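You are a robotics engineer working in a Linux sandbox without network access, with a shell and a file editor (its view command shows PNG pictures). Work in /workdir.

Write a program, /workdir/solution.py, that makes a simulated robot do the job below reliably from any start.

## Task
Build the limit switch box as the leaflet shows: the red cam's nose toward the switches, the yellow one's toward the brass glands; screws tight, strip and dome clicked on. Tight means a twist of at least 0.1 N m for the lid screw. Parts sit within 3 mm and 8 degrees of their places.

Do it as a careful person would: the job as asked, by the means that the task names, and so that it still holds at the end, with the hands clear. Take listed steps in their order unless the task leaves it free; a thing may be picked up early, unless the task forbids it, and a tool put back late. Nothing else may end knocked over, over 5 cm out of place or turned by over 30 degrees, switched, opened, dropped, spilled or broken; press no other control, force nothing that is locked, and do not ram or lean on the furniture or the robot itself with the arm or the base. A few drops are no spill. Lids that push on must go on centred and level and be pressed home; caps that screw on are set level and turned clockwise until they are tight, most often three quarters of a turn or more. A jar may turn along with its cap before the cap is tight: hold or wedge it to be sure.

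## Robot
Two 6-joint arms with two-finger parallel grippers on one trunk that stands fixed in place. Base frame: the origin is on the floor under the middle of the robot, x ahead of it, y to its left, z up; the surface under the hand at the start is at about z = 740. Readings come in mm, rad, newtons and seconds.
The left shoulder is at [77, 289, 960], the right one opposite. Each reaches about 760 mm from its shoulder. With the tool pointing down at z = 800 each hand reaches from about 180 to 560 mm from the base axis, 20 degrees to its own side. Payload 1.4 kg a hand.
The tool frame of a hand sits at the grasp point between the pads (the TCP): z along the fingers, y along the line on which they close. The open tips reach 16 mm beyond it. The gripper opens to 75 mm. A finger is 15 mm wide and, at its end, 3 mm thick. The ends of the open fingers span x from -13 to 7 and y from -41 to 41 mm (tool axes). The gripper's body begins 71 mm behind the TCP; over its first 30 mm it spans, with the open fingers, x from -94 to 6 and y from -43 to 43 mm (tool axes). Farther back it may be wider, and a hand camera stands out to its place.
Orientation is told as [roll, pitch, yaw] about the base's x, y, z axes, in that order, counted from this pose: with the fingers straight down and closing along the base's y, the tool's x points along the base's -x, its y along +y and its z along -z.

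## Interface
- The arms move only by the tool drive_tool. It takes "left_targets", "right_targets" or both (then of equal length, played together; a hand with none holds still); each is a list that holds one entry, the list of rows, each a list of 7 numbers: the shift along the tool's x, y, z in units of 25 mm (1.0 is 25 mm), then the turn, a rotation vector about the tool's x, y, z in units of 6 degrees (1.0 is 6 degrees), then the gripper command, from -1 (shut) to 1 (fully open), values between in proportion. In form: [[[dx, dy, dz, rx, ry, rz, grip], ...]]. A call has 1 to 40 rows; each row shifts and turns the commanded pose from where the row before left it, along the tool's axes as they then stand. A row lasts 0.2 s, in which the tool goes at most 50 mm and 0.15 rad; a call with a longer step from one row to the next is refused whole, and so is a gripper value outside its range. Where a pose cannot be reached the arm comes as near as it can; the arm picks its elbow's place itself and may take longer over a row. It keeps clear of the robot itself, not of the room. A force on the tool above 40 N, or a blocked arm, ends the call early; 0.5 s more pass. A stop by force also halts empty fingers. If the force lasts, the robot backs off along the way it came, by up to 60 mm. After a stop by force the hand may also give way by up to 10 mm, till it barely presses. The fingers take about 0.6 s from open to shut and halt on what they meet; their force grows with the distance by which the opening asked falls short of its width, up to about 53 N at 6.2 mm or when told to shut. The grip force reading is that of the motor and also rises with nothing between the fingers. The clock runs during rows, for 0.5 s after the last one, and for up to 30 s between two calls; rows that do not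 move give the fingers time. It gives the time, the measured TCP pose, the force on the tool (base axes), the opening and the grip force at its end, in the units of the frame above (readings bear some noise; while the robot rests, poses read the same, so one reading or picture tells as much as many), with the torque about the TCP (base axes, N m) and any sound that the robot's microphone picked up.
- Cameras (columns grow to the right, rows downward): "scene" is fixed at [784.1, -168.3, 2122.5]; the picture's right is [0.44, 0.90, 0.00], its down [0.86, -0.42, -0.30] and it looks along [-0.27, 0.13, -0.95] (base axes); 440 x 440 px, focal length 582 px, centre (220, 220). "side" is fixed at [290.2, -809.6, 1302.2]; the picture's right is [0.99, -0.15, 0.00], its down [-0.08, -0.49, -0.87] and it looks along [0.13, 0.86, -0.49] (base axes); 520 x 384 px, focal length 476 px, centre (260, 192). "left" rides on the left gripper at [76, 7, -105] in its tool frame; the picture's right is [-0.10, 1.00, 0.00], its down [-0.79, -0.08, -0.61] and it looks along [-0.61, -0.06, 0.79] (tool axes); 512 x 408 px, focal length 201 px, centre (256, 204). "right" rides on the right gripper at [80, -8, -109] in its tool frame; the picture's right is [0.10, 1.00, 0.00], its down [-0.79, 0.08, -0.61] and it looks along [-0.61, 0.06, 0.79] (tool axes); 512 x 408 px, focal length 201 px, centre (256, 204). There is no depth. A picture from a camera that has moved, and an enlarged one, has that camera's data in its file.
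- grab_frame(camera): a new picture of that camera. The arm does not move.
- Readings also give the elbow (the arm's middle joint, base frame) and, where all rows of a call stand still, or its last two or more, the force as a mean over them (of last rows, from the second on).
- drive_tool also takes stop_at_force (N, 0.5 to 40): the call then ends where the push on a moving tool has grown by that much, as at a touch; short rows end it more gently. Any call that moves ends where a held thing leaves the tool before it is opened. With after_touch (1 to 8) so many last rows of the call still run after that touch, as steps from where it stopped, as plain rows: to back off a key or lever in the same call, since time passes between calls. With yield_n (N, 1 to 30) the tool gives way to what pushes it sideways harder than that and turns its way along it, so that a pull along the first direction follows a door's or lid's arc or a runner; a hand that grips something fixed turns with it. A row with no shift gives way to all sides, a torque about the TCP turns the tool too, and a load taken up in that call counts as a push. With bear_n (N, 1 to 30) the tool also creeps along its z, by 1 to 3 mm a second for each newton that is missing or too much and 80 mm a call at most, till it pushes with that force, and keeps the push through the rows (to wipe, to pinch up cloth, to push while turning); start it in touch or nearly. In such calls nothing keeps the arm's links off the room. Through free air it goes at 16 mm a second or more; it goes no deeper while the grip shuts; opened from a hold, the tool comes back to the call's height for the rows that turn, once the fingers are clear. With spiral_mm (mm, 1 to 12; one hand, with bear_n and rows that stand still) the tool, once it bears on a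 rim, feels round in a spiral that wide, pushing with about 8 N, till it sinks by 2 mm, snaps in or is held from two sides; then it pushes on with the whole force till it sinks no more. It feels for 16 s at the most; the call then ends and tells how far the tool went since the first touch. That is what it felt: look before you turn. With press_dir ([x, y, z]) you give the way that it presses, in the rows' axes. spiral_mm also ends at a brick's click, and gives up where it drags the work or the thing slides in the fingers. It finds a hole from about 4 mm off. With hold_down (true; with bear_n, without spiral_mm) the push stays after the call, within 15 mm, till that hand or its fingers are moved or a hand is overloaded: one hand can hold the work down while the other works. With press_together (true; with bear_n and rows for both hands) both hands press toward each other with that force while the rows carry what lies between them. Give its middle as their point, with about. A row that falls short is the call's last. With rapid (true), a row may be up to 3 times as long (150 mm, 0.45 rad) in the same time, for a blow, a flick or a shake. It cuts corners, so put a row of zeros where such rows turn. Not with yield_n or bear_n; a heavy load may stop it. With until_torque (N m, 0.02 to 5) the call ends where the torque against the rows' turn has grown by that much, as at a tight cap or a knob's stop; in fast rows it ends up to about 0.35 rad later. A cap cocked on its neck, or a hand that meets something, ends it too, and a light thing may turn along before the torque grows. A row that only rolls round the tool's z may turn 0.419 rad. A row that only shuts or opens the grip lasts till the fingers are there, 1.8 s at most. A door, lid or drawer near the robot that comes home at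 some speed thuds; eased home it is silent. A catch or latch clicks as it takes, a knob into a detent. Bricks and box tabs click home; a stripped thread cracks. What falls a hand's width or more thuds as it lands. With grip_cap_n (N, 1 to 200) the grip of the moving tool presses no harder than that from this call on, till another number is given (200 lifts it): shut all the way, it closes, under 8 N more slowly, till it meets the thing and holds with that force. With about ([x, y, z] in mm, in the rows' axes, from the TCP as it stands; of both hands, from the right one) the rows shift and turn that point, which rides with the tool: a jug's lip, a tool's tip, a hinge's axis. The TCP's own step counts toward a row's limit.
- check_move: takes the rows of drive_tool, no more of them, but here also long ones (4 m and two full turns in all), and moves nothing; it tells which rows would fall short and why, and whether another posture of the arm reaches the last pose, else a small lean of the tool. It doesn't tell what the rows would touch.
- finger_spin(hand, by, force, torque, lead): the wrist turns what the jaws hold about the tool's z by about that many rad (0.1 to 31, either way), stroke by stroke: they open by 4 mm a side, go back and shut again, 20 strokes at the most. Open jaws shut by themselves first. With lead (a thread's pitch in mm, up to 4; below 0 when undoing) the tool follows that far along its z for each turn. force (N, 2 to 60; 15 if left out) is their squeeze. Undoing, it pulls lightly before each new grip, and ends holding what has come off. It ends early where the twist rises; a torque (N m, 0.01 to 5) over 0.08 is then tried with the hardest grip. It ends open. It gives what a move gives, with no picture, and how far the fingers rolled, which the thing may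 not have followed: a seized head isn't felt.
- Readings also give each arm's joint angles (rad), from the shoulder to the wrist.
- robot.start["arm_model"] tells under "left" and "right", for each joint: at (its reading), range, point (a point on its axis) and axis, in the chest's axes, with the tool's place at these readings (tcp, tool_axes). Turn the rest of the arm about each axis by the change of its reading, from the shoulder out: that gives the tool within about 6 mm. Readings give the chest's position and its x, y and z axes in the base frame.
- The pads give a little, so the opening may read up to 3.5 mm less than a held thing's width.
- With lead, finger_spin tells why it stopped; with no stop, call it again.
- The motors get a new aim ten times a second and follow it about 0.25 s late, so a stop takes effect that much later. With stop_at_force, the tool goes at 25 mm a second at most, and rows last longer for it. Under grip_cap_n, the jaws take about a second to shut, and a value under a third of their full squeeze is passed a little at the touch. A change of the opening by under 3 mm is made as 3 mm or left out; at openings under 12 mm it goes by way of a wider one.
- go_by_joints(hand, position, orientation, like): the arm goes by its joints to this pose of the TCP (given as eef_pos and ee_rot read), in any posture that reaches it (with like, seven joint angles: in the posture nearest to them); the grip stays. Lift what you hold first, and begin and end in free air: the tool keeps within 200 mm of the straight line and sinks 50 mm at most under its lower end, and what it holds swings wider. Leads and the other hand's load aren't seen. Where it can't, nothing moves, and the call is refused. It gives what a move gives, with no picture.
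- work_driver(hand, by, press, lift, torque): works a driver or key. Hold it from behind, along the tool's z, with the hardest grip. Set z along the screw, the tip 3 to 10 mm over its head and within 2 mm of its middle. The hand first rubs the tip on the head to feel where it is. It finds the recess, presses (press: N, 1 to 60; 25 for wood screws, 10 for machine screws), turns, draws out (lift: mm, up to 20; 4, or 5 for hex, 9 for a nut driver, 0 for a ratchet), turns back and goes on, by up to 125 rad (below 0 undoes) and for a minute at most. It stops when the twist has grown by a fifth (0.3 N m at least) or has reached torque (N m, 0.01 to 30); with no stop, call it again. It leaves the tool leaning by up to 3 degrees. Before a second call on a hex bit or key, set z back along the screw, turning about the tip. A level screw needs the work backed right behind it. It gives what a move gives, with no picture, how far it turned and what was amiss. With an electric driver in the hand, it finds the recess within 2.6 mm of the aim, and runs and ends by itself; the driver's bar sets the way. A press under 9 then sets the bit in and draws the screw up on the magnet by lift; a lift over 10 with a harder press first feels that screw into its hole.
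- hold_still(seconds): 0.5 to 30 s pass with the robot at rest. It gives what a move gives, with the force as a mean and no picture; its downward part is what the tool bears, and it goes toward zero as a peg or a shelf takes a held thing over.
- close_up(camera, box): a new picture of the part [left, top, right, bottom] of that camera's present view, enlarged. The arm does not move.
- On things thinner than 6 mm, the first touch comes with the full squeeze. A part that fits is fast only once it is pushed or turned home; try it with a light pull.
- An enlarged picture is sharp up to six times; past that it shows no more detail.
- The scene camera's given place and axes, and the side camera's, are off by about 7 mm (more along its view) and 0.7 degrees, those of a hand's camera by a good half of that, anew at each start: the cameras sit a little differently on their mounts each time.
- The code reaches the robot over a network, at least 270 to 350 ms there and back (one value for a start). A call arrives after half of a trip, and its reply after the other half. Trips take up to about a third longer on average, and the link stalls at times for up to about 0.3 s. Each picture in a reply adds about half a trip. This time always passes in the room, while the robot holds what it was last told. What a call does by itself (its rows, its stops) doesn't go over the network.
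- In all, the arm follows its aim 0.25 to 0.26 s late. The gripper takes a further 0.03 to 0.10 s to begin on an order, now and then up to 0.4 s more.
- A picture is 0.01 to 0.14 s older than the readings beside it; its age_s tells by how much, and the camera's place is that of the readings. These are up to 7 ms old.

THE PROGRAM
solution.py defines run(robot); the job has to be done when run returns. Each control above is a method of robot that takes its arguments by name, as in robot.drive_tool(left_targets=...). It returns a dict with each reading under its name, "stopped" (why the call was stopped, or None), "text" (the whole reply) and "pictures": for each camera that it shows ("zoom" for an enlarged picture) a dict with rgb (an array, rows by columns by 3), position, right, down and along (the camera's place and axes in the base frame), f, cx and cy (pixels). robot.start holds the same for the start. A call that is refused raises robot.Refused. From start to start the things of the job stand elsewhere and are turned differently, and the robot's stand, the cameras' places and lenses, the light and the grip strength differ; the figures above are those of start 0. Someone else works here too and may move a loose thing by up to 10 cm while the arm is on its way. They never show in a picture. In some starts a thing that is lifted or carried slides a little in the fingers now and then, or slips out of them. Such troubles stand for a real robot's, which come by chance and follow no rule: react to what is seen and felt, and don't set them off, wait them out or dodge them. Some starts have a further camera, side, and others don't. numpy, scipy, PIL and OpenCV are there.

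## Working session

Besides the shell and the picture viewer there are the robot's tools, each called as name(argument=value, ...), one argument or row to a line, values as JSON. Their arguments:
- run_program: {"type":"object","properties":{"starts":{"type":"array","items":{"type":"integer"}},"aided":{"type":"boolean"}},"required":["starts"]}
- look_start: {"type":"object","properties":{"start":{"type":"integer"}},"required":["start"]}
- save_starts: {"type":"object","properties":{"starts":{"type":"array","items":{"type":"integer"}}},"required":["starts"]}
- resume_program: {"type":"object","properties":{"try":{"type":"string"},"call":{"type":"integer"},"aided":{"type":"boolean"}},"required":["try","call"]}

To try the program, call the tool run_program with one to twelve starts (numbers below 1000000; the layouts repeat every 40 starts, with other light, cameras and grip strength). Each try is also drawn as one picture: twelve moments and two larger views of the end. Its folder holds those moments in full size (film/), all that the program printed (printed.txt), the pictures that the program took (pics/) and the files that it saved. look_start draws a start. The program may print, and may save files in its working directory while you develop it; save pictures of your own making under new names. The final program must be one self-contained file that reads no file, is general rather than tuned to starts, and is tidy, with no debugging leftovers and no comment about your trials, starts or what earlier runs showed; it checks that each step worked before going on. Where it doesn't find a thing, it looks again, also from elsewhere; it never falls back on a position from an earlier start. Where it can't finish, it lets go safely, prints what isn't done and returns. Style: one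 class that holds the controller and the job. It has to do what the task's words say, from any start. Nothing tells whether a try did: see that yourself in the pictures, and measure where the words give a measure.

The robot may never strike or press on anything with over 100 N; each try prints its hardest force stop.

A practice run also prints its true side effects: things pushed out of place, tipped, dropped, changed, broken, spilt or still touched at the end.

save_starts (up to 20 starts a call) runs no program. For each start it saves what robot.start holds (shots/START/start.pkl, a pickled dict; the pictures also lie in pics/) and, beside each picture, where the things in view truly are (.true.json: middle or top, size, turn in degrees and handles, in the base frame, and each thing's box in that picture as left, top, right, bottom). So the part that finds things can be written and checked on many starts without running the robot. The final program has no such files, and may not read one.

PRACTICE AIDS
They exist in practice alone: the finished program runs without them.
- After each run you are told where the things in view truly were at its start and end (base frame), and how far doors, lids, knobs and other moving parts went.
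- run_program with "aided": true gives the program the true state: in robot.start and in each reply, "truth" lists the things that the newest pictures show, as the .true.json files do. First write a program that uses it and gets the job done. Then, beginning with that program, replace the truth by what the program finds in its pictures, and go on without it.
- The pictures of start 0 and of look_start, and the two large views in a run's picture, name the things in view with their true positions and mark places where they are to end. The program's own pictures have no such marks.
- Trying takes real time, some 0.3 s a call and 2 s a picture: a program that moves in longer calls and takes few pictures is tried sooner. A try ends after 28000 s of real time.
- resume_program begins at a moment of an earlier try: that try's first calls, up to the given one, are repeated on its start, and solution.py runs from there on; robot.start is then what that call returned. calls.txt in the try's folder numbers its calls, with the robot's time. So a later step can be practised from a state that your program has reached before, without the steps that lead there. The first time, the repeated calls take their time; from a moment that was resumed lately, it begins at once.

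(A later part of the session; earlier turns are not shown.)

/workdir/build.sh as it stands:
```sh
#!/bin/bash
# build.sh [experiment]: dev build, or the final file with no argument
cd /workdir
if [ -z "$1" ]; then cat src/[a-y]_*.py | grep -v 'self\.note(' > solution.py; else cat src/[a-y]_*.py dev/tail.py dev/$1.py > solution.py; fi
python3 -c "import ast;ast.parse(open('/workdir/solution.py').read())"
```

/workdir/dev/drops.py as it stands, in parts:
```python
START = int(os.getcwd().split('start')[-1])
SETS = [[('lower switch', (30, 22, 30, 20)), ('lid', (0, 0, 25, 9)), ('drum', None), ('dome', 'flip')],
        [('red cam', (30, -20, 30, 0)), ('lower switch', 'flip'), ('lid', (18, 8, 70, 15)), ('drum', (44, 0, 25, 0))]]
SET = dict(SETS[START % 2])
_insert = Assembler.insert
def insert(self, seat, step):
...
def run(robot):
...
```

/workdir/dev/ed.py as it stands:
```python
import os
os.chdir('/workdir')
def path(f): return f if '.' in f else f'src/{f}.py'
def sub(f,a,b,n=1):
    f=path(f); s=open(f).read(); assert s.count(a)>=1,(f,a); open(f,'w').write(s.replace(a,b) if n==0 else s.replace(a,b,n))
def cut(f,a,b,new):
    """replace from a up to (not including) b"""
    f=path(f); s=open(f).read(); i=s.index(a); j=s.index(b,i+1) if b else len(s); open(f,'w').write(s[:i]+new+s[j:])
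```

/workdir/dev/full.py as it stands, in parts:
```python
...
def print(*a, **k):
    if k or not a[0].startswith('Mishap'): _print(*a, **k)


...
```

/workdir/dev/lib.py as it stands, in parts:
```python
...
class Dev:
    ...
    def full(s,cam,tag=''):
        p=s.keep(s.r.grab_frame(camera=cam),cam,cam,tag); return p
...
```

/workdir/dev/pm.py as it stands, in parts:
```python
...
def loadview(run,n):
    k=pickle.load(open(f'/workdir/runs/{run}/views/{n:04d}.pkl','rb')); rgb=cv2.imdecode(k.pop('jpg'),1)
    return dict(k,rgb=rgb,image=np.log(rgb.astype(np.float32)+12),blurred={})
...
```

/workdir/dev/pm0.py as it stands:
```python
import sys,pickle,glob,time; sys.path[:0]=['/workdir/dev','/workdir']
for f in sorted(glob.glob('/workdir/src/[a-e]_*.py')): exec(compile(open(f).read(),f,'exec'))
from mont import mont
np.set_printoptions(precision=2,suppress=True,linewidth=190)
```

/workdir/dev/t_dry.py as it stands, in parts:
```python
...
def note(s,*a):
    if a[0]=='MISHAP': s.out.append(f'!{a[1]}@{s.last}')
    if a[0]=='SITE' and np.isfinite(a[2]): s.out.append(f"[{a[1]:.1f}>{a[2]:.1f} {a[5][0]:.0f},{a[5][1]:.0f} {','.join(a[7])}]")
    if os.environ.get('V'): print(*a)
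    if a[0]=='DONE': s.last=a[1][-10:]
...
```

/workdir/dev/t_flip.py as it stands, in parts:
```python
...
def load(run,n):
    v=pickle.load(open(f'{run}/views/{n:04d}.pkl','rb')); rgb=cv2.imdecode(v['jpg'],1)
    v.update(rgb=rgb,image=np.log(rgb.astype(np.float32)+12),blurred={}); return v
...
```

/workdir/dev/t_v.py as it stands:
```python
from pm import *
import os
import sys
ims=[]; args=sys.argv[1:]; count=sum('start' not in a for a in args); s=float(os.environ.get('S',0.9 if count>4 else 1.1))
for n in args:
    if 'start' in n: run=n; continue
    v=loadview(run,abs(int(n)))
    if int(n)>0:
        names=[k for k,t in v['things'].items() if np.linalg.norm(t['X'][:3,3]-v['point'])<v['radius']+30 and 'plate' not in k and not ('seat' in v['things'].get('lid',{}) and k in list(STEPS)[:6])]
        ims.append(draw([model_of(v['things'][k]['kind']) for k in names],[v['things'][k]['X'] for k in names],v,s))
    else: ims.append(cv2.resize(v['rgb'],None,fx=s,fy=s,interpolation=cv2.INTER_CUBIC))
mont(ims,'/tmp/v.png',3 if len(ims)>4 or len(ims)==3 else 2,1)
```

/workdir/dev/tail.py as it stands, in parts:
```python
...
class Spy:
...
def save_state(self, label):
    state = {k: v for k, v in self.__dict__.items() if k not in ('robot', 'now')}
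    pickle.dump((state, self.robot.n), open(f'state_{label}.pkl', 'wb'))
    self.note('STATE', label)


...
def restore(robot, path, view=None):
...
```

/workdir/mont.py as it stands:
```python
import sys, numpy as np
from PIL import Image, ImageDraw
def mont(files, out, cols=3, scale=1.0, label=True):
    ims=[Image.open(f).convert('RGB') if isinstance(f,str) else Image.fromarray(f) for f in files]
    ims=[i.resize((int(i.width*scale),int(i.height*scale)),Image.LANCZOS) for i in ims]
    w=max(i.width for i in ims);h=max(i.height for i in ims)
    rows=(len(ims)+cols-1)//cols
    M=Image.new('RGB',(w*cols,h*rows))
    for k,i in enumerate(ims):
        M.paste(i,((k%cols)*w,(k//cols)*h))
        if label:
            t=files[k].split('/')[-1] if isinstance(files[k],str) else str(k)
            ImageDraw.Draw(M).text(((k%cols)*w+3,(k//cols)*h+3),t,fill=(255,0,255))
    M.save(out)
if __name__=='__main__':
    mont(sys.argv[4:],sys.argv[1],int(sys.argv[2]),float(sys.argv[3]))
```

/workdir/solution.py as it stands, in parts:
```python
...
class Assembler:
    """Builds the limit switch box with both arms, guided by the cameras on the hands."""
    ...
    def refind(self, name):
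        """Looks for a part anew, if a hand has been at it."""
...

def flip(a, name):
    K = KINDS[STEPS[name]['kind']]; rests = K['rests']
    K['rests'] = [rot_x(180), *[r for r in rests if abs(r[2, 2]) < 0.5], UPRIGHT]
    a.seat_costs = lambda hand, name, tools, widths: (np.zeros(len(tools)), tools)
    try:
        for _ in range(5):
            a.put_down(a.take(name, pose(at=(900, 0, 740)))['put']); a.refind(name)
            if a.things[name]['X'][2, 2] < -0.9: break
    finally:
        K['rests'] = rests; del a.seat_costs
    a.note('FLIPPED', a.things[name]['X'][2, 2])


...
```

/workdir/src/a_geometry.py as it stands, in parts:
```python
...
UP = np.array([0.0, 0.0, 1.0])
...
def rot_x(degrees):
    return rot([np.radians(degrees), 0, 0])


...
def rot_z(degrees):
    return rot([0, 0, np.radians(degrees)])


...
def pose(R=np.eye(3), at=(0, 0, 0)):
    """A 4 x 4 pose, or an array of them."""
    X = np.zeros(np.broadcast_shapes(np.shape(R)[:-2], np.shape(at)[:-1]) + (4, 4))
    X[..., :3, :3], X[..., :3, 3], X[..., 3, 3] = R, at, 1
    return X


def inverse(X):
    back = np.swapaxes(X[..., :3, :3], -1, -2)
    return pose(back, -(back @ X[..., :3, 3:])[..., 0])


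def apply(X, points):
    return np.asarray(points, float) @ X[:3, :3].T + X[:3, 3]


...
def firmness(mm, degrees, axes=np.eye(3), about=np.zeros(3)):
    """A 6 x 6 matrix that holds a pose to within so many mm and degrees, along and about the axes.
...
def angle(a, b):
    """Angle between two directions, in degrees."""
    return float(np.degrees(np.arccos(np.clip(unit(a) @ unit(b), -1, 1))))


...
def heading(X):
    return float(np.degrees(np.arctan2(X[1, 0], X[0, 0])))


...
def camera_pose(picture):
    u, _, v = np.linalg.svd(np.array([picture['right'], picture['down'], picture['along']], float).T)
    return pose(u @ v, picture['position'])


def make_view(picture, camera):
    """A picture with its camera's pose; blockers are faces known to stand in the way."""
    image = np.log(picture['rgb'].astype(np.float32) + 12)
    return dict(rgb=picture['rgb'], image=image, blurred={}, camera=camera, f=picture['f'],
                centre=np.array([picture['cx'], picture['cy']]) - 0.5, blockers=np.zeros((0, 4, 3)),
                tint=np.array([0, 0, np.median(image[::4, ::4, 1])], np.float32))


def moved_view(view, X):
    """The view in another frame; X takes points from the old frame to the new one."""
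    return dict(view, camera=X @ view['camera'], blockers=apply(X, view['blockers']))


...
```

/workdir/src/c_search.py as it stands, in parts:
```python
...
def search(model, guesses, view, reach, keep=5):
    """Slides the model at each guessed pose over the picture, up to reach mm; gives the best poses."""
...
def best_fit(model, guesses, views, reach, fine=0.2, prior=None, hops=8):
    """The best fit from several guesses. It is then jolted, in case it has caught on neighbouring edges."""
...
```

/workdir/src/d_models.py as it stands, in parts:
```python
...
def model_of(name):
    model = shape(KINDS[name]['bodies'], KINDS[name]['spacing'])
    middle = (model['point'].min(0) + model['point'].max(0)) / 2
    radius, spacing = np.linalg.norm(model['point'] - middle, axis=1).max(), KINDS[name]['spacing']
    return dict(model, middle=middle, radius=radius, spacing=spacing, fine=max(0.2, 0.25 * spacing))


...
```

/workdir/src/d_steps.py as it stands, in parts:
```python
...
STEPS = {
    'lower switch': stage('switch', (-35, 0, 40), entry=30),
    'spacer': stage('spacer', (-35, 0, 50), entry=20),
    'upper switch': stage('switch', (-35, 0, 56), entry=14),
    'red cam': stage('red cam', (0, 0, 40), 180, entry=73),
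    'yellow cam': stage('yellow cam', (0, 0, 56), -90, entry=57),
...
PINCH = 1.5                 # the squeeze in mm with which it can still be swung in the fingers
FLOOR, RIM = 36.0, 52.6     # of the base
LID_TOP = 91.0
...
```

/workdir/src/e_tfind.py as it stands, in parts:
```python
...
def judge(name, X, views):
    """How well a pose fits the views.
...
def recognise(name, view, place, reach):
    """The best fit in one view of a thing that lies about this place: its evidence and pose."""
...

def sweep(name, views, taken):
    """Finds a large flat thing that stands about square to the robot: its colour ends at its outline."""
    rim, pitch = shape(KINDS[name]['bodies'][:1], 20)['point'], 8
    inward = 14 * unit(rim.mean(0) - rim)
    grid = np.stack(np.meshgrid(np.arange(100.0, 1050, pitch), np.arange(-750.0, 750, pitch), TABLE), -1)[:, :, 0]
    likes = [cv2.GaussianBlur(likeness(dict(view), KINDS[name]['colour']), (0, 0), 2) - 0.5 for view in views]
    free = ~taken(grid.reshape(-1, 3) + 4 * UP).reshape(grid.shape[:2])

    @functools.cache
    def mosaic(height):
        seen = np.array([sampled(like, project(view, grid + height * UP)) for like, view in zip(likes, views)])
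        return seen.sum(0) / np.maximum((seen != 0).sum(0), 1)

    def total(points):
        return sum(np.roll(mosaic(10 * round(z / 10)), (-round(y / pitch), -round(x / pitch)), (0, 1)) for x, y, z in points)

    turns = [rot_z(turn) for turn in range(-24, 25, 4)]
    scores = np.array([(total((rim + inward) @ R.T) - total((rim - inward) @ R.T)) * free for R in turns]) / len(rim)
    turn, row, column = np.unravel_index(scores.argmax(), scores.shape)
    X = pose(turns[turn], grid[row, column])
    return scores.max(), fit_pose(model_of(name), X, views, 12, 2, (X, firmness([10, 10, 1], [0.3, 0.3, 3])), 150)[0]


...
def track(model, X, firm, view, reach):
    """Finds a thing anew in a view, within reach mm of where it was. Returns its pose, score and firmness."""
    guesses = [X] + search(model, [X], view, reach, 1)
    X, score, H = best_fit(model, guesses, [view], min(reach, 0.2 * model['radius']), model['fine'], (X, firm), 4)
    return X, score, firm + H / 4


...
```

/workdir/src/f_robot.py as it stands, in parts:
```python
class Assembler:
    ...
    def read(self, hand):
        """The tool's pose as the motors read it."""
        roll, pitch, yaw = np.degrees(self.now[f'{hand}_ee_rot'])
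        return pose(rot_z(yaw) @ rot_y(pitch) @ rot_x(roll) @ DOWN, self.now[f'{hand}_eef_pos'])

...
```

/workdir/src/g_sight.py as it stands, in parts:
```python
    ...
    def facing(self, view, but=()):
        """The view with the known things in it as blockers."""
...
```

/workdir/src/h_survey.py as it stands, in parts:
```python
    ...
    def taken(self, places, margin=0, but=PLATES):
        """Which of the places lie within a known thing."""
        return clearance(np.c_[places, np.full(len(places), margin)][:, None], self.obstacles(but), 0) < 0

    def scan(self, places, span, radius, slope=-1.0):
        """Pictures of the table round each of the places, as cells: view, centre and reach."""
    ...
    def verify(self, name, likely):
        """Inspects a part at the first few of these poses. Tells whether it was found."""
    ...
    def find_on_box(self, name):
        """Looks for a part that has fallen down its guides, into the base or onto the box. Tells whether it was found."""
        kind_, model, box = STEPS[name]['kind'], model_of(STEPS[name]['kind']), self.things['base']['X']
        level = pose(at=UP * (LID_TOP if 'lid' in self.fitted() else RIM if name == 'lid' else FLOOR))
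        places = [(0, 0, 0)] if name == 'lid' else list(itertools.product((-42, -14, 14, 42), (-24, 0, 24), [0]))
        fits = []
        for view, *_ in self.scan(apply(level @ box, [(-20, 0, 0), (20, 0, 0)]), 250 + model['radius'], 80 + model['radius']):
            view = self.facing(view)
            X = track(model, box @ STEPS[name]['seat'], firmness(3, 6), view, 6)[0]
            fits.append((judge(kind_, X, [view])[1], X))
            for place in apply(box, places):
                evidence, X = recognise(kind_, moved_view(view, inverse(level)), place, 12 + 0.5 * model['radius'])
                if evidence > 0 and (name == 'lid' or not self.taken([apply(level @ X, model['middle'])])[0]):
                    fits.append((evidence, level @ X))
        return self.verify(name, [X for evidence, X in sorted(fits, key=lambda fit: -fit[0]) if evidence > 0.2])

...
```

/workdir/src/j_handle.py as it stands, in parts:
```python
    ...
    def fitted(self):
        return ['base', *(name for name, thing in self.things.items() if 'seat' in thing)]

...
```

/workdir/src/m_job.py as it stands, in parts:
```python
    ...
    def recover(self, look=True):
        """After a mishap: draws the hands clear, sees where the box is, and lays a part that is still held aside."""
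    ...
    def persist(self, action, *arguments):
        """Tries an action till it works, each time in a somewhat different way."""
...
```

```bash
cd /workdir; for k in 14 19; do echo == $k; awk '/STATE sited/{f=1} f' runs/050_start$k/log.txt | grep -v "OFFSET\| box \|lower -\?[0-9]\|sag\|load \|grip_cap\|\^\^\|File \|watch" | sed 's/s cpu[0-9]*//' | cut -c1-150 | head -64; done
```

```text
== 14
[194 422] STATE sited
[194 422] PLAN lower switch left 7.34 True 28 6.47
[203 452] grip lower switch 27.6 28 30.8 [-1.23  0.43 -0.64]
[223 488] inspect lower switch 1.17 [367.21 216.8  753.04] -40.31 0.12
[223 488] PLAN lower switch left 1.67 False 28 0.0
[232 508] grip lower switch 27.6 28 31.3 [ 0.38 -1.21  0.81]
[243 528] MISHAP INJECTED drop of lower switch
[253 536] CONFIRM lower switch 0.31 [-1.06  1.33  0.09 -5.4  -0.86  0.94]
[256 541] CONFIRM lower switch 0.39 [ 0.42  3.22  3.19 -1.88 -6.31  0.89]
[259 545] CONFIRM lower switch 0.22 [ 0.2  -0.71 -0.87 -5.21 -2.45  1.21]
[264 558] inspect lower switch 0.16 [369.01 100.59 803.45] 52.72 1.53
[266 562] candidates switch []
[275 587] inspect lower switch 1.1 [379.59  91.35 783.27] 34.61 171.1
[275 587] PLAN lower switch left 44.97 True 28 50.1
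[288 633] grip lower switch 19.4 28 30.3 [ 1.57 -2.98 -2.36]
   [292] drive_tool {} stopped in row 5 (left hand): the held thing left the tool; the commanded pose is now the measured one stopped in row 5 (left h
[292 641] MISHAP the lower switch slipped out of the fingers
[304 654] CONFIRM lower switch 0.39 [ 2.35  1.92  1.54 -6.77  0.11  1.51]
[307 660] CONFIRM lower switch 0.21 [-1.34 -0.68 -1.02  0.04  1.75 -0.88]
[310 662] CONFIRM lower switch 0.24 [-0.68 -1.29 -0.64  3.27  1.53  0.88]
[314 671] inspect lower switch 0.18 [363.92  96.83 851.44] 25.44 157.95
[316 674] candidates switch []
[324 694] inspect lower switch 0.87 [376.78  90.71 783.67] -17.25 10.33
[324 694] PLAN lower switch left 15.06 True 28 7.14
[334 730] grip lower switch 2.5 28 28.9 [ -5.05 -10.85  -6.36]
[334 730] MISHAP the fingers missed the lower switch
[348 746] CONFIRM lower switch 0.26 [ 2.2   1.58  0.47 -2.05  0.95  2.24]
[351 750] CONFIRM lower switch 0.38 [ 3.2  -1.66  4.88  0.57  5.27 -1.37]
[354 754] CONFIRM lower switch 0.29 [-0.97  2.58 -0.95 -0.33 -2.58  4.94]
[358 761] inspect lower switch 0.93 [375.13  91.38 782.71] -15.51 8.78
[358 761] PLAN lower switch left 19.87 True 31 15.73
[368 795] grip lower switch 35.1 31 30.3 [-1.29 -1.07 -1.78]
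[368 795] MISHAP the fingers missed the lower switch
[384 821] CONFIRM lower switch 0.17 [-0.7  -0.19  0.7  -1.97  0.71 -2.56]
[387 826] CONFIRM lower switch 0.38 [-3.08 -2.07  1.08  4.03 -2.72  0.46]
[390 829] CONFIRM lower switch 0.29 [-1.99 -1.13  1.21  3.33 -5.53 -1.78]
[395 843] inspect lower switch 0.95 [375.38  89.32 782.51] -15.07 13.66
[395 843] PLAN lower switch right 16.95 True 28 14.39
[400 874] miss [  1.02   0.69 -42.68  -2.46  -0.1   -0.13] [ 0.81  1.06  0.82  1.19 -0.02 -1.03] [ 0.01  0.07  0.04 -0.08 -0.03 -0.01] [-1.3, -3.3, 11
[400 874] MISHAP the right hand did not get where it should
[410 885] CONFIRM lower switch 0.34 [-2.73 -1.52 -0.51  0.92 -4.18 -0.01]
[413 890] CONFIRM lower switch 0.23 [-1.16 -0.79 -0.64  0.93 -0.47 -2.52]
[416 896] CONFIRM lower switch 0.19 [-0.85 -1.79  1.03 -0.75  3.39 -0.15]
[420 906] inspect lower switch 0.91 [376.58  89.95 784.55] -15.4 7.39
[420 906] PLAN lower switch left 27.94 True 28 16.37
[431 947] grip lower switch 31.5 28 30.8 [-2.33 -0.31 -8.12]
[431 947] MISHAP the fingers missed the lower switch
[446 965] CONFIRM lower switch 0.29 [-0.35 -0.26  0.79 -0.66 -1.32  2.03]
[449 974] CONFIRM lower switch 0.41 [ 3.14 -0.43  0.1   4.42  4.75  1.88]
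[452 977] CONFIRM lower switch 0.37 [ 1.33 -2.43 -3.4   6.76 -0.42  1.31]
[456 987] inspect lower switch 0.95 [374.34  89.89 782.64] -15.89 8.57
[456 987] PLAN lower switch left 19.53 True 31 6.14
[468 1024] grip lower switch 8.7 31 28.1 [-0.19 -2.13 -4.62]
   [470] drive_tool {} stopped in row 4 (left hand): the held thing left the tool; the commanded pose is now the measured one stopped in row 4 (left h
[470 1027] MISHAP the lower switch slipped out of the fingers
[470 1027] Traceback (most recent call last):
    a.persist(a.fit, name)
    raise RuntimeError(f'it went wrong {TRIES} times')
RuntimeError: it went wrong 7 times

== 19
[243 494] STATE sited
[243 494] PLAN red cam left 0.56 False 23 15.0
[253 526] grip red cam 21.8 23 26.6 [ 0.17  0.1  -0.01]
[264 549] MISHAP INJECTED drop of red cam
[274 560] CONFIRM red cam 0.19 [-1.34 -1.76  0.41 -1.54  2.59 -1.36]
[278 573] CONFIRM red cam 0.19 [-0.33  1.17  0.99  1.49 -0.32  4.35]
[281 580] CONFIRM red cam 0.15 [-0.56 -1.1  -0.27 -4.95 -1.09 -1.57]
[285 589] inspect red cam 0.47 [403.04   9.46 791.46] -153.31 18.3
[287 592] candidates red cam []
[295 608] inspect red cam 1.12 [398.76  14.17 792.97] -155.48 0.27
[295 608] PLAN red cam right 1.36 False 29 0.0
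[304 634] grip red cam 27.4 29 26.1 [-0.15 -0.44  0.06]
[340 687] CONFIRM red cam 1.11 [ 0.23  0.18  0.38  0.03  0.15 -0.23]
[340 687] STATE red_cam
[345 691] CONFIRM red cam 1.11 [ 0.37 -0.09  0.04  0.51 -0.86 -0.46]
[345 691] Traceback (most recent call last):
    try: _persist(a, flip, a, name)
NameError: name '_persist' is not defined

[345 691] STATE flipped
[345 691] PLAN lower switch left 1.88 False 28 0.0
[355 718] grip lower switch 27.4 28 26.2 [-1.5  -0.54 -0.86]
[387 774] CONFIRM lower switch 1.19 [0.45 0.37 0.13 0.16 0.32 0.23]
[387 774] STATE lower_switch
[392 778] CONFIRM lower switch 1.17 [0.48 0.42 0.35 0.2  0.47 0.15]
[392 778] PLAN lid right 0.51 False 55 15.0
[402 808] grip lid 53.1 55 53.2 [-0.37 -1.04 -1.69]
[405 812] SLID [ 1.12  0.16  1.36 -0.29  0.17  0.05]
[407 817] SLID [-0.02 -0.25  0.38  0.55 -0.19 -0.03]
[413 828] MISHAP INJECTED drop of lid
[419 843] inspect lid 0.45 [404.32  78.37 781.46] -142.37 6.56
[421 847] candidates lid []
[435 863] candidates lid []
[478 932] candidates lid [(-0.24, array([607., 565.]))]
[526 1007] candidates lid [(-0.16, array([396., 356.])), (-0.22, array([304., 335.]))]
[530 1014] Traceback (most recent call last):
    a.persist(a.fit, name)
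    self.recover()
    self.find_box()
    self.refind('lid')
    self.seek(name, near)
    raise LookupError(f'the {name} was not found')
LookupError: the lid was not found
```

```bash
cd /workdir/dev; ls ../runs/050_start19/views | sed 's/.pkl//' | awk '$1>413 && $1<428' | tr '\n' ' '; grep -n "def loadview" -A6 pm.py pm0.py; S=0.8 python3 t_v.py 050_start19 $(ls ../runs/050_start19/views | sed 's/.pkl//' | awk '$1>413 && $1<427 {print -$1}')
```

```text
0416 0419 0421 0423 0425 0427 pm.py:72:def loadview(run,n):
pm.py-73-    k=pickle.load(open(f'/workdir/runs/{run}/views/{n:04d}.pkl','rb')); rgb=cv2.imdecode(k.pop('jpg'),1)
pm.py-74-    return dict(k,rgb=rgb,image=np.log(rgb.astype(np.float32)+12),blurred={})
pm.py-75-def allviews(run,tag=None):
pm.py-76-    out=[]
pm.py-77-    for f in sorted(glob.glob(f'/workdir/runs/{run}/views/*.pkl')):
pm.py-78-        if tag is None or pickle.load(open(f,'rb'))['tag']==tag: out.append(loadview(run,int(f[-8:-4])))
```

View /tmp/v.png

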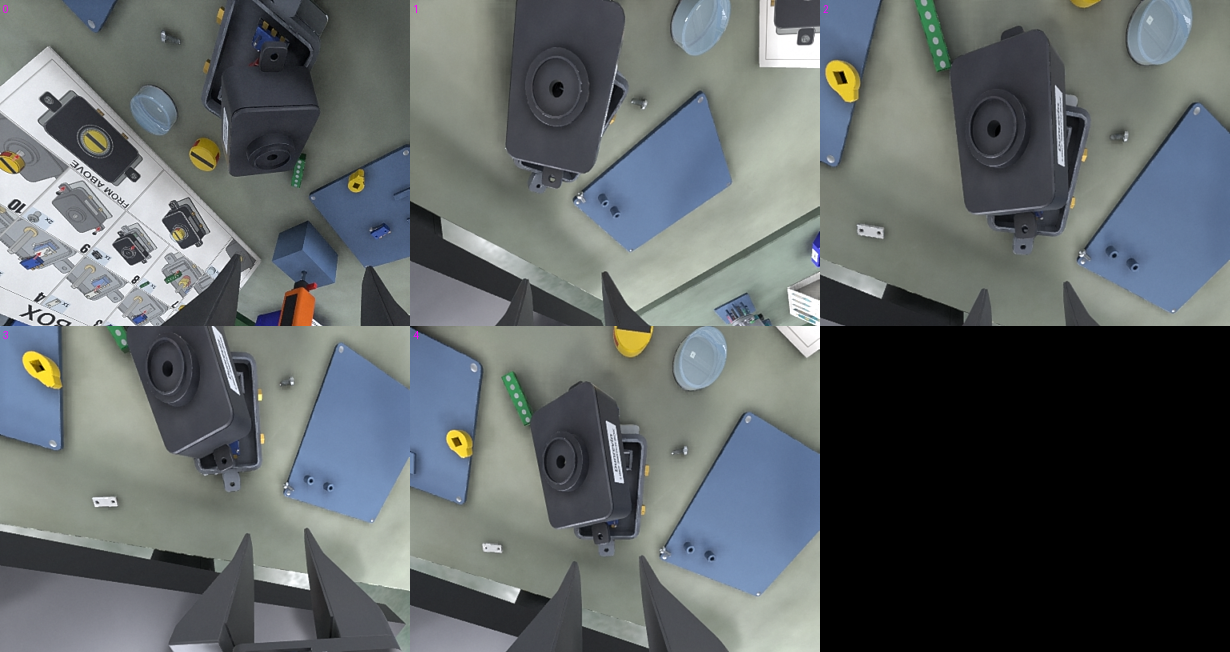

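```bash
cd /workdir/dev; cat > e_tmp.py <<'E'
from ed import *
sub('e_tfind','''def sweep(name, views, taken):''','''def fallen_lid(view, place):
    """The best fit in one view of the lid where it lies about this place, tilted any way."""
    model = model_of('lid')
    turns = [rot_z(side) @ rot_x(tilt) @ rot_z(spin - side)
             for tilt in (0, 16, 32, 48) for side in range(0, 360, 30 if tilt else 360) for spin in range(0, 180, 12)]
    guesses = search(model, [pose(R, place - R @ model['middle']) for R in turns], view, 90, 12)
    return best_fit(model, guesses, [view], 15, model['fine'], hops=4)[0] if guesses else pose(at=place)


def sweep(name, views, taken):''')
cut('h_survey',"        level = pose(at=UP * (LID_TOP","        return self.verify(name, [X for ev",'''        level, fits = pose(at=UP * (LID_TOP if 'lid' in self.fitted() else FLOOR)), []
        for view, *_ in self.scan(apply(level @ box, [(-20, 0, 0), (20, 0, 0)]), 250 + model['radius'], 80 + model['radius']):
            guess = fallen_lid(view, apply(box, 75 * UP)) if name == 'lid' else box @ STEPS[name]['seat']
            view = self.facing(view)
            X = track(model, guess, firmness(3, 6), view, 6)[0]
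            fits.append((judge(kind_, X, [view])[1], X))
            for place in itertools.product((-42, -14, 14, 42), (-24, 0, 24), [0]) if name != 'lid' else ():
                evidence, X = recognise(kind_, moved_view(view, inverse(level)), apply(box, place), 12 + model['radius'] / 2)
                if evidence > 0 and not self.taken([apply(level @ X, model['middle'])])[0]:
                    fits.append((evidence, level @ X))
''')
E
python3 e_tmp.py; cat > /tmp/t1.py <<'E'
import sys; sys.path.insert(0,'/workdir/dev')
from pm import *
import json,time
from PIL import Image
np.set_printoptions(precision=2,suppress=True)
for n in (416,419,421,423,425):
    v=loadview('050_start19',n); t=time.time(); X=fallen_lid(v,apply(v['things']['base']['X'],75*UP))
    print(n,np.round(judge('lid',X,[v]),2),apply(X,model_of('lid')['middle']),round(angle(X[:3,2],UP)),round(heading(X)),round(time.time()-t,1))
R='/workdir/runs/049_start169/pics/'
for n in (606,607,609,610,612,615):
    p=json.load(open(f'{R}{n}_zoom.json')); p['rgb']=np.array(Image.open(f'{R}{n}_zoom.png').convert('RGB')); v=make_view(p,camera_pose(p))
    X=fallen_lid(v,np.array([384,144,815.])); print(n,np.round(judge('lid',X,[v]),2),apply(X,model_of('lid')['middle']),round(angle(X[:3,2],UP)),round(heading(X)))
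E
export OMP_NUM_THREADS=1 OPENBLAS_NUM_THREADS=1; python3 /tmp/t1.py; cat exp8.py | head -20; cat resume.txt
```

```text
416 [0.94 0.65] [387.11  66.05 809.3 ] 37 35 0.7
419 [0.96 0.62] [382.76  64.18 809.18] 38 35 0.6
421 [1.02 0.89] [383.48  65.59 808.87] 38 35 0.6
423 [0.97 0.69] [384.43  66.28 809.53] 39 35 0.6
425 [0.98 0.81] [384.09  66.68 807.78] 38 35 0.7
606 [0.95 0.66] [376.2  164.79 827.43] 4 33
607 [1.07 0.83] [376.25 164.84 827.49] 4 34
609 [0.86 0.55] [375.03 164.96 826.44] 4 33
610 [1.05 0.81] [374.99 164.72 827.29] 4 34
612 [0.73 0.43] [369.64 163.45 824.05] 4 33
615 [0.89 0.72] [377.4  164.37 830.55] 4 33

def run(robot):
    a = Assembler(robot); rng = np.random.default_rng(int(robot.start['left_eef_pos'][0] * 10)); out = []; t0 = time.time()
    own = hand_balls(WIDE)

    def balls(h, X):
        q, slack = backward(a.arms[h], X)
        Y, links = link_balls(a.arms[h], q)
        return np.concatenate([carried(Y, own[-49:]), links], -2), slack

    def sample(h, c):
        p = c + rng.normal(0, [70, 70, 70]) + [0, 60 if h == 'left' else -60, 0]
        outward = np.arctan2(*(p - a.arms[h]['root'])[1::-1]); u = rng.uniform(-1, 1, 3)
        return pose(axis_turns(2, outward) @ axis_turns(1, 0.8 * u[0] - 0.3) @ axis_turns(0, 0.9 * u[1]) @ axis_turns(2, 1.9 * u[2]) @ DOWN, p)

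    for h in HANDS: a.park(h); a.set_grip(h, 30)
    own = hand_balls(30); n = 0
    while len(out) < 800 and time.time() - t0 < 700:
        c = np.array([rng.uniform(330, 430), rng.uniform(-80, 80), rng.uniform(940, 1000)])
        o, h = HANDS[::1 - 2 * (n // 12 % 2)]
22 031 lid second_screw
```

```bash
cd /workdir/dev; python3 - <<'E'
s=open('drops.py').read()
s=s[:s.index('def run(robot)')].replace("SET = dict(SETS[START % 2])","SET = dict([('lid', (0, 0, 25, 9)), ('drum', (48, 0, 22, 0)), ('dome', 'flip')])")+'''def run(robot):
    a = restore(Spy(robot), '/workdir/runs/050_start19/state_lower_switch.pkl', '/workdir/runs/050_start19/views/0416.pkl')
    try:
        a.recover()
        for name, how in list(SET.items()):
            if how == 'flip':
                try: a.persist(flip, a, name)
                except Exception: a.note(traceback.format_exc())
                save_state(a, 'flipped')
            a.persist(a.fit, name)
            print(name, 'seat' in a.things.get(name, {})); save_state(a, name.replace(' ', '_'))
    except Exception:
        a.note(traceback.format_exc()); print('CRASHED')
'''
open('drops2.py','w').write(s)
E
cd ..; sed -i 's/^FLOOR, RIM = 36.0, 52.6     # of the base$/FLOOR = 36.0                # inside the base/' src/d_steps.py; ./build.sh drops2; sed -n 413,417p runs/050_start19/calls.txt
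```

```text
413 827.7 s drive_tool
414 829.6 s drive_tool
415 831.3 s drive_tool
416 831.7 s close_up
417 837.2 s drive_tool
```

resume_program(
  try="050_start19",
  call=415,
  aided=true,
)

```text
start 19: the program ran to its end; ended at 1779 s after 440 calls; force stops 0; side effects: none; picture: runs/051_start19/film.png
truly, at the start (base frame, mm): switch box base middle [323.0, 18.0, 796.0], turned -36.0 degrees; micro switch middle [346.0, 311.0, 753.0], turned -72.0 degrees; micro switch middle [326.0, 256.0, 753.0], turned -95.0 degrees; switch spacer middle [211.0, 139.0, 743.0], turned 21.0 degrees; red cam middle [454.0, 407.0, 748.0], turned -70.0 degrees; yellow cam middle [339.0, 201.0, 756.0], turned -139.0 degrees; switch box lid middle [536.0, -260.0, 774.0], turned -153.0 degrees; beacon drum middle [519.0, 66.0, 752.0], turned -68.0 degrees; terminal strip middle [411.0, 153.0, 748.0], turned -43.0 degrees; lid screw middle [450.0, -45.0, 744.0], turned 128.0 degrees; lid screw middle [323.0, -107.0, 750.0], turned 172.0 degrees; clear dome middle [530.0, -10.0, 755.0], turned -93.0 degrees; electric cross screwdriver middle [485.0, 302.0, 899.0], turned -87.0 degrees; way bar (green end pushed in: it drives in; red: o middle [481.0, 302.0, 848.0], slid to 5.0 (shut -5.0, open 5.0); electric cross screwdriver shaft middle [486.0, 302.0, 795.0], turned to 0.0 degrees (shut 0.0, open 360.0)
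truly, at the end (base frame, mm): switch box base middle [373.0, 21.0, 796.0], turned 26.0 degrees; micro switch middle [346.0, 311.0, 753.0], turned -72.0 degrees; micro switch middle [343.0, 9.0, 785.0], turned 26.0 degrees; switch spacer middle [211.0, 139.0, 743.0], turned 21.0 degrees; red cam middle [369.0, 21.0, 788.0], turned -153.0 degrees; yellow cam middle [339.0, 201.0, 756.0], turned -139.0 degrees; switch box lid middle [372.0, 23.0, 816.0], turned -155.0 degrees; beacon drum middle [372.0, 23.0, 853.0], turned -154.0 degrees; terminal strip middle [411.0, 153.0, 748.0], turned -43.0 degrees; lid screw middle [450.0, -45.0, 744.0], turned 128.0 degrees; lid screw middle [323.0, -107.0, 750.0], turned 172.0 degrees; clear dome middle [372.0, 23.0, 856.0], turned -97.0 degrees; electric cross screwdriver middle [485.0, 302.0, 899.0], turned -87.0 degrees; way bar (green end pushed in: it drives in; red: o middle [481.0, 302.0, 848.0], slid to 5.0 (shut -5.0, open 5.0); electric cross screwdriver shaft middle [486.0, 302.0, 795.0], turned to 0.0 degrees (shut 0.0, open 360.0); leaflet middle [696.0, 87.0, 873.0], turned -93.0 degrees
truly, parts that move: way bar (green end pushed in: it drives in; red: o slides from -5 (shut) to 5 (open) mm: 5 at the start, 5 to 5 on the way, 5 at the end; electric cross screwdriver shaft turns from 0 (shut) to 360 (open) degrees: 0 at the start, 0 to 0 on the way, 0 at the end
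Mishap: INJECTED drop of lid
lid True
Mishap: INJECTED drop of drum
Mishap: the drum is not where it was
drum True
dome True
```

```bash
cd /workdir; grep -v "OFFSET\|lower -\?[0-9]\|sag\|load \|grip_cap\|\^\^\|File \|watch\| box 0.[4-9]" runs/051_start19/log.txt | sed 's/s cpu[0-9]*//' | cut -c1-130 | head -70
```

```text
[6 843] inspect lid 0.33 [387.85   5.53 779.49] 104.21 2.1
[8 847] candidates lid []
[16 860] inspect lid 0.95 [384.08  69.54 809.3 ] 35.27 37.64
[25 883] inspect lid 0.91 [385.13  68.03 809.61] 35.24 36.72
[30 887] CONFIRM lid 0.22 [-0.4  -1.09  0.52 -1.15 -0.25 -2.23]
[34 898] CONFIRM lid 0.38 [-1.3   0.91  3.    4.18  0.49  2.06]
[37 902] CONFIRM lid 0.37 [ 1.04  0.7  -0.27  2.31 -0.87  0.09]
[41 912] inspect lid 0.9 [385.71  65.19 810.03] 35.72 37.54
[41 912] PLAN lid left 0.61 False 55 15.0
[51 942] grip lid 53.3 55 53.0 [-0.66 -0.17 -0.15]
[54 946] SLID [ 0.58  0.15  0.59 -0.38 -0.03  0.06]
[56 950] SLID [-0.07 -0.26  0.25  0.46 -0.08  0.04]
[62 962] MISHAP INJECTED drop of lid
[67 970] inspect lid 0.94 [369.83  24.12 819.83] -140.23 0.24
[74 983] inspect lid 0.93 [371.12  24.81 820.02] -139.85 0.39
[79 986] CONFIRM lid 0.58 [-0.56 -0.14 -0.1  -0.15  0.75 -0.82]
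[82 993] CONFIRM lid 0.55 [-0.25  0.5   0.73 -0.23 -0.35  0.28]
[85 997] CONFIRM lid 0.62 [-1.36  1.41  0.99  2.03  2.55 -0.24]
[90 1010] inspect lid 0.98 [370.94  21.67 820.53] -140.03 0.24
[90 1010] PLAN lid right 1.0 False 55 15.0
[100 1034] grip lid 53.3 55 53.1 [-0.03 -0.56 -0.68]
[103 1038] SLID [ 0.89 -0.05  0.76  0.09  0.09  0.06]
[112 1055] SLID [ 0.06  0.01 -0.01 -0.08  0.07 -0.  ]
[125 1076] CONFIRM lid 1.01 [-0.12  0.11 -0.69 -0.06 -0.08 -0.1 ]
[125 1076] STATE lid
[125 1076] PLAN drum left 0.98 False 38 15.0
[136 1110] grip drum 36.8 38 25.9 [-0.32 -1.27 -1.01]
   [145] drive_tool {} None heard: thud
[147 1130] MISHAP INJECTED drop of drum
[157 1139] CONFIRM drum 0.3 [-0.32  2.75  1.6   5.17  2.43  0.33]
[160 1144] CONFIRM drum 0.27 [ 0.21  1.43 -0.27  0.98  1.26 -1.48]
[163 1147] CONFIRM drum 0.27 [-0.19  0.07  1.23 -2.22  0.68 -0.59]
[168 1161] inspect drum 0.04 [403.9   49.07 873.96] 27.96 4.65
[170 1165] candidates drum []
[178 1187] inspect drum 0.34 [361.64  20.37 843.65] -167.75 4.58
[182 1194] inspect drum 0.26 [370.64  12.84 841.5 ] 102.11 7.17
[187 1210] inspect drum 0.46 [366.33  20.3  839.89] 12.06 0.53
[192 1223] inspect drum 0.31 [368.81  15.55 840.59] -155.82 12.88
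[202 1237] candidates drum []
[246 1312] candidates drum [(0.54, array([554.,  11.])), (0.27, array([ 656., -612.]))]
[251 1328] inspect drum 0.77 [548.57  -0.06 756.65] -51.02 90.22
[251 1328] PLAN drum left 9.79 True 38 39.02
[254 1348] MISHAP the drum is not where it was
[263 1364] inspect drum 0.67 [551.07   4.37 757.46] -56.0 90.74
[265 1367] candidates drum [(0.37, array([557.,  -7.]))]
[270 1383] inspect drum 0.65 [552.51   2.37 757.39] 139.76 91.21
[275 1399] inspect drum 0.9 [553.03  -3.88 755.71] -51.55 89.73
[275 1399] PLAN drum left 51.21 True 38 21.09
[285 1427] grip drum 36.8 38 26.7 [ 0.14 -0.52  0.69]
[305 1466] inspect drum 1.06 [383.69 262.05 766.86] -124.29 90.18
[305 1466] PLAN drum right 9.66 True 38 32.55
[317 1515] grip drum 36.5 38 31.0 [-0.55 -1.35 -2.73]
[320 1519] SLID [ 1.36  0.14  4.1  -1.65 -2.09  0.89]
[337 1557] inspect drum 1.2 [ 376.5  -157.88  756.3 ] -122.27 0.63
[337 1557] PLAN drum right 0.36 False 38 0.0
[346 1578] grip drum 37.0 38 25.8 [-1.26 -0.43 -1.  ]
[376 1625] CONFIRM drum 1.17 [ 0.65 -0.08  0.23  0.09  0.54 -0.1 ]
[376 1625] STATE drum
[376 1625] PLAN dome right 9.26 True 49 30.0
[379 1652] Traceback (most recent call last):
    try: a.persist(flip, a, name)
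    return action(*arguments)
    a.put_down(a.take(name, pose(at=(900, 0, 740)))['put']); a.refind(name)
    self.pick(name, plan)
    view = self.facing(self.look(hand, apply(thing['X'], model['middle']), model['radius'] + reach + 4), [name])
    pickle.dump(keep, open(f'views/{self.robot.n:04d}.pkl', 'wb'))
AttributeError: Can't get local object 'flip.<locals>.<lambda>'

[379 1652] STATE flipped
[384 1667] inspect dome 0.9 [527.28 -33.64 752.63] -139.39 1.61
```

```bash
cd /workdir; cd dev; python3 - <<'E'
s=open('drops2.py').read()
s=s.replace("SET = dict([('lid', (0, 0, 25, 9)), ('drum', (48, 0, 22, 0)), ('dome', 'flip')])","SET = dict([('lid', None), ('drum', None), ('dome', 'flip')])")
s=s.replace("    a.seat_costs = lambda hand, name, tools, widths: (np.zeros(len(tools)), tools)","    old, Assembler.seat_costs = Assembler.seat_costs, lambda s, hand, name, tools, widths: (np.zeros(len(tools)), tools)").replace("del a.seat_costs","Assembler.seat_costs = old")
s=s.replace("def flip(a, name):","def flip(a, name, way=-1):").replace("    K['rests'] = [rot_x(180),","    if way < 0: K['rests'] = [rot_x(180),").replace("['X'][2, 2] < -0.9: break","['X'][2, 2] * way > 0.9: break")
s=s.replace("""    except Exception:
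        a.note(traceback.format_exc()); print('CRASHED')""","""        for way in (-1, 1):
            a.persist(flip, a, 'upper switch', way); print('switch', a.things['upper switch']['X'][2, 2])
            if a.things['upper switch']['X'][2, 2] > 0.9: break
    except Exception:
        a.note(traceback.format_exc()); print('CRASHED')""")
open('drops2.py','w').write(s)
E
cd ..; ./build.sh drops2; tail -36 solution.py
```

```text
    self.let_go(40)
    raise RuntimeError(f'INJECTED drop of {name}')


Assembler.insert = insert


def flip(a, name, way=-1):
    K = KINDS[STEPS[name]['kind']]; rests = K['rests']
    if way < 0: K['rests'] = [rot_x(180), *[r for r in rests if abs(r[2, 2]) < 0.5], UPRIGHT]
    old, Assembler.seat_costs = Assembler.seat_costs, lambda s, hand, name, tools, widths: (np.zeros(len(tools)), tools)
    try:
        for _ in range(5):
            a.put_down(a.take(name, pose(at=(900, 0, 740)))['put']); a.refind(name)
            if a.things[name]['X'][2, 2] * way > 0.9: break
    finally:
        K['rests'] = rests; Assembler.seat_costs = old
    a.note('FLIPPED', a.things[name]['X'][2, 2])


def run(robot):
    a = restore(Spy(robot), '/workdir/runs/050_start19/state_lower_switch.pkl', '/workdir/runs/050_start19/views/0416.pkl')
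    try:
        a.recover()
        for name, how in list(SET.items()):
            if how == 'flip':
                try: a.persist(flip, a, name)
                except Exception: a.note(traceback.format_exc())
                save_state(a, 'flipped')
            a.persist(a.fit, name)
            print(name, 'seat' in a.things.get(name, {})); save_state(a, name.replace(' ', '_'))
        for way in (-1, 1):
            a.persist(flip, a, 'upper switch', way); print('switch', a.things['upper switch']['X'][2, 2])
            if a.things['upper switch']['X'][2, 2] > 0.9: break
    except Exception:
        a.note(traceback.format_exc()); print('CRASHED')
```

resume_program(
  try="050_start19",
  call=415,
  aided=true,
)

```text
start 19: the program ran to its end; ended at 2057 s after 511 calls; force stops 0; side effects: none; picture: runs/052_start19/film.png
truly, at the start (base frame, mm): switch box base middle [323.0, 18.0, 796.0], turned -36.0 degrees; micro switch middle [346.0, 311.0, 753.0], turned -72.0 degrees; micro switch middle [326.0, 256.0, 753.0], turned -95.0 degrees; switch spacer middle [211.0, 139.0, 743.0], turned 21.0 degrees; red cam middle [454.0, 407.0, 748.0], turned -70.0 degrees; yellow cam middle [339.0, 201.0, 756.0], turned -139.0 degrees; switch box lid middle [536.0, -260.0, 774.0], turned -153.0 degrees; beacon drum middle [519.0, 66.0, 752.0], turned -68.0 degrees; terminal strip middle [411.0, 153.0, 748.0], turned -43.0 degrees; lid screw middle [450.0, -45.0, 744.0], turned 128.0 degrees; lid screw middle [323.0, -107.0, 750.0], turned 172.0 degrees; clear dome middle [530.0, -10.0, 755.0], turned -93.0 degrees; electric cross screwdriver middle [485.0, 302.0, 899.0], turned -87.0 degrees; way bar (green end pushed in: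 it drives in; red: o middle [481.0, 302.0, 848.0], slid to 5.0 (shut -5.0, open 5.0); electric cross screwdriver shaft middle [486.0, 302.0, 795.0], turned to 0.0 degrees (shut 0.0, open 360.0)
truly, at the end (base frame, mm): switch box base middle [372.0, 21.0, 796.0], turned 26.0 degrees; micro switch middle [368.0, 320.0, 753.0], turned 108.0 degrees; micro switch middle [343.0, 9.0, 785.0], turned 26.0 degrees; switch spacer middle [211.0, 139.0, 743.0], turned 21.0 degrees; red cam middle [369.0, 22.0, 788.0], turned -153.0 degrees; yellow cam middle [339.0, 201.0, 756.0], turned -139.0 degrees; switch box lid middle [372.0, 23.0, 816.0], turned -155.0 degrees; beacon drum middle [372.0, 23.0, 853.0], turned -154.0 degrees; terminal strip middle [411.0, 153.0, 748.0], turned -43.0 degrees; lid screw middle [450.0, -45.0, 744.0], turned 128.0 degrees; lid screw middle [323.0, -107.0, 750.0], turned 172.0 degrees; clear dome middle [372.0, 23.0, 856.0], turned -56.0 degrees; way bar (green end pushed in: it drives in; red: o middle [481.0, 302.0, 848.0], slid to 5.0 (shut -5.0, open 5.0); electric cross screwdriver middle [485.0, 302.0, 899.0], turned -87.0 degrees; leaflet middle [696.0, 87.0, 873.0], turned -93.0 degrees; push-in fitting middle [687.0, 590.0, 758.0], turned -62.0 degrees
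truly, parts that move: way bar (green end pushed in: it drives in; red: o slides from -5 (shut) to 5 (open) mm: 5 at the start, 5 to 5 on the way, 5 at the end; electric cross screwdriver shaft turns from 0 (shut) to 360 (open) degrees: 0 at the start, 0 to 0 on the way, 0 at the end
lid True
drum True
dome True
switch 0.9999224632386612
```

```bash
cd /workdir; awk '/STATE drum/{f=1} f' runs/052_start19/log.txt | grep "PLAN\|inspect\|MISHAP\|FLIP\|CONFIRM\|thud" | sed 's/s cpu[0-9]*//' | cut -c1-110 | head -50
```

```text
[115 1056] PLAN dome right 9.26 True 49 30.0
[147 1160] inspect dome 0.83 [308.39 129.47 755.51] -100.33 2.15
[152 1175] inspect dome 0.89 [307.31 128.89 753.92] 134.79 2.0
[152 1175] PLAN dome left 9.0 True 49 0.0
[182 1278] inspect dome 0.88 [334.63 125.36 751.05] 96.8 0.68
[186 1286] inspect dome 0.91 [334.35 125.81 752.88] 64.69 2.34
[186 1286] PLAN dome left 9.0 True 49 0.0
[215 1376] inspect dome 0.9 [337.34 127.05 751.15] 168.48 0.35
[219 1386] inspect dome 0.9 [337.09 125.42 753.51] 82.78 2.13
[219 1386] PLAN dome left 9.0 True 49 0.0
[246 1460] inspect dome 0.88 [337.1  126.34 753.97] -137.93 1.66
[250 1470] inspect dome 0.87 [338.41 125.61 754.  ] 70.18 2.03
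[250 1470] PLAN dome left 9.0 True 49 0.0
[279 1545] inspect dome 0.89 [333.67 124.48 753.34] -129.82 1.56
[279 1545] FLIPPED 1.0
[283 1554] inspect dome 0.73 [334.39 125.5  753.7 ] 126.69 1.89
[283 1554] PLAN dome left 0.31 False 49 0.0
[344 1669] CONFIRM dome 0.97 [ 0.24  0.97  0.87  0.66  0.56 -0.66]
[344 1669] PLAN upper switch left 10.54 True 28 0.0
[374 1740] inspect upper switch 1.17 [364.61 320.94 752.23] -73.64 0.7
[378 1749] inspect upper switch 1.17 [364.89 319.53 752.08] -73.83 0.38
[378 1749] PLAN upper switch left 10.57 True 28 0.0
[407 1811] inspect upper switch 1.2 [381.62 336.19 751.49] -74.33 0.72
[411 1822] inspect upper switch 1.19 [382.14 335.01 751.06] -74.29 0.29
[411 1822] PLAN upper switch left 10.64 True 28 0.0
[443 1906] inspect upper switch 1.19 [351.14 336.97 752.17] 69.94 0.46
[448 1921] inspect upper switch 1.14 [353.8  335.62 755.05] 69.5 0.77
[448 1921] PLAN upper switch left 10.82 True 28 0.0
[477 1981] inspect upper switch 1.18 [365.55 320.74 751.24] 78.92 0.62
[481 1988] inspect upper switch 1.19 [368.36 318.8  751.82] 78.88 0.18
[481 1988] PLAN upper switch left 10.54 True 28 0.0
[511 2056] inspect upper switch 1.17 [363.8  321.04 751.7 ] 107.17 0.71
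[511 2056] FLIPPED 1.0
```

```bash
cd /workdir/dev; python3 - <<'E'
s=open('drops2.py').read()
s=s.replace("(np.zeros(len(tools)), tools)","(np.full(len(tools), np.inf), tools)")
i=s.index("        for way in (-1, 1):"); j=s.index("    except Exception:\n        a.note(traceback.format_exc()); print('CRASHED')")
s=s[:i]+s[j:]
s=s.replace("; a.refind(name)\n","; a.refind(name); a.tried.discard(name)\n").replace("    a.note('FLIPPED'","    a.tried.add(name); a.note('FLIPPED'")
open('drops2.py','w').write(s)
E
cd ..; ./build.sh drops2; grep -c "np.inf), tools" solution.py
```

```text
1
```

resume_program(
  try="050_start19",
  call=415,
  aided=true,
)

```text
start 19: the program ran to its end; ended at 2609 s after 764 calls; force stops 0; side effects: none; picture: runs/053_start19/film.png
truly, at the start (base frame, mm): switch box base middle [323.0, 18.0, 796.0], turned -36.0 degrees; micro switch middle [346.0, 311.0, 753.0], turned -72.0 degrees; micro switch middle [326.0, 256.0, 753.0], turned -95.0 degrees; switch spacer middle [211.0, 139.0, 743.0], turned 21.0 degrees; red cam middle [454.0, 407.0, 748.0], turned -70.0 degrees; yellow cam middle [339.0, 201.0, 756.0], turned -139.0 degrees; switch box lid middle [536.0, -260.0, 774.0], turned -153.0 degrees; beacon drum middle [519.0, 66.0, 752.0], turned -68.0 degrees; terminal strip middle [411.0, 153.0, 748.0], turned -43.0 degrees; lid screw middle [450.0, -45.0, 744.0], turned 128.0 degrees; lid screw middle [323.0, -107.0, 750.0], turned 172.0 degrees; clear dome middle [530.0, -10.0, 755.0], turned -93.0 degrees; electric cross screwdriver middle [485.0, 302.0, 899.0], turned -87.0 degrees; way bar (green end pushed in: it drives in; red: o middle [481.0, 302.0, 848.0], slid to 5.0 (shut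 -5.0, open 5.0); electric cross screwdriver shaft middle [486.0, 302.0, 795.0], turned to 0.0 degrees (shut 0.0, open 360.0)
truly, at the end (base frame, mm): switch box base middle [372.0, 20.0, 796.0], turned 26.0 degrees; micro switch middle [346.0, 311.0, 753.0], turned -72.0 degrees; micro switch middle [343.0, 9.0, 785.0], turned 26.0 degrees; switch spacer middle [211.0, 139.0, 743.0], turned 21.0 degrees; red cam middle [369.0, 21.0, 788.0], turned -153.0 degrees; yellow cam middle [339.0, 201.0, 756.0], turned -139.0 degrees; switch box lid middle [371.0, 22.0, 816.0], turned -155.0 degrees; beacon drum middle [371.0, 22.0, 853.0], turned -154.0 degrees; terminal strip middle [411.0, 153.0, 748.0], turned -43.0 degrees; lid screw middle [450.0, -45.0, 744.0], turned 128.0 degrees; lid screw middle [323.0, -107.0, 750.0], turned 172.0 degrees; clear dome middle [371.0, 22.0, 856.0], turned 64.0 degrees; electric cross screwdriver middle [485.0, 302.0, 899.0], turned -87.0 degrees; way bar (green end pushed in: it drives in; red: o middle [481.0, 302.0, 848.0], slid to 5.0 (shut -5.0, open 5.0); electric cross screwdriver shaft middle [486.0, 302.0, 795.0], turned to 0.0 degrees (shut 0.0, open 360.0); leaflet middle [696.0, 87.0, 873.0], turned -93.0 degrees
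truly, parts that move: way bar (green end pushed in: it drives in; red: o slides from -5 (shut) to 5 (open) mm: 5 at the start, 5 to 5 on the way, 5 at the end; electric cross screwdriver shaft turns from 0 (shut) to 360 (open) degrees: 0 at the start, 0 to 0 on the way, 0 at the end
lid True
drum True
Mishap: no grip takes the dome to its seat
Mishap: no grip takes the dome to its seat
Mishap: no grip takes the dome to its seat
dome True
```

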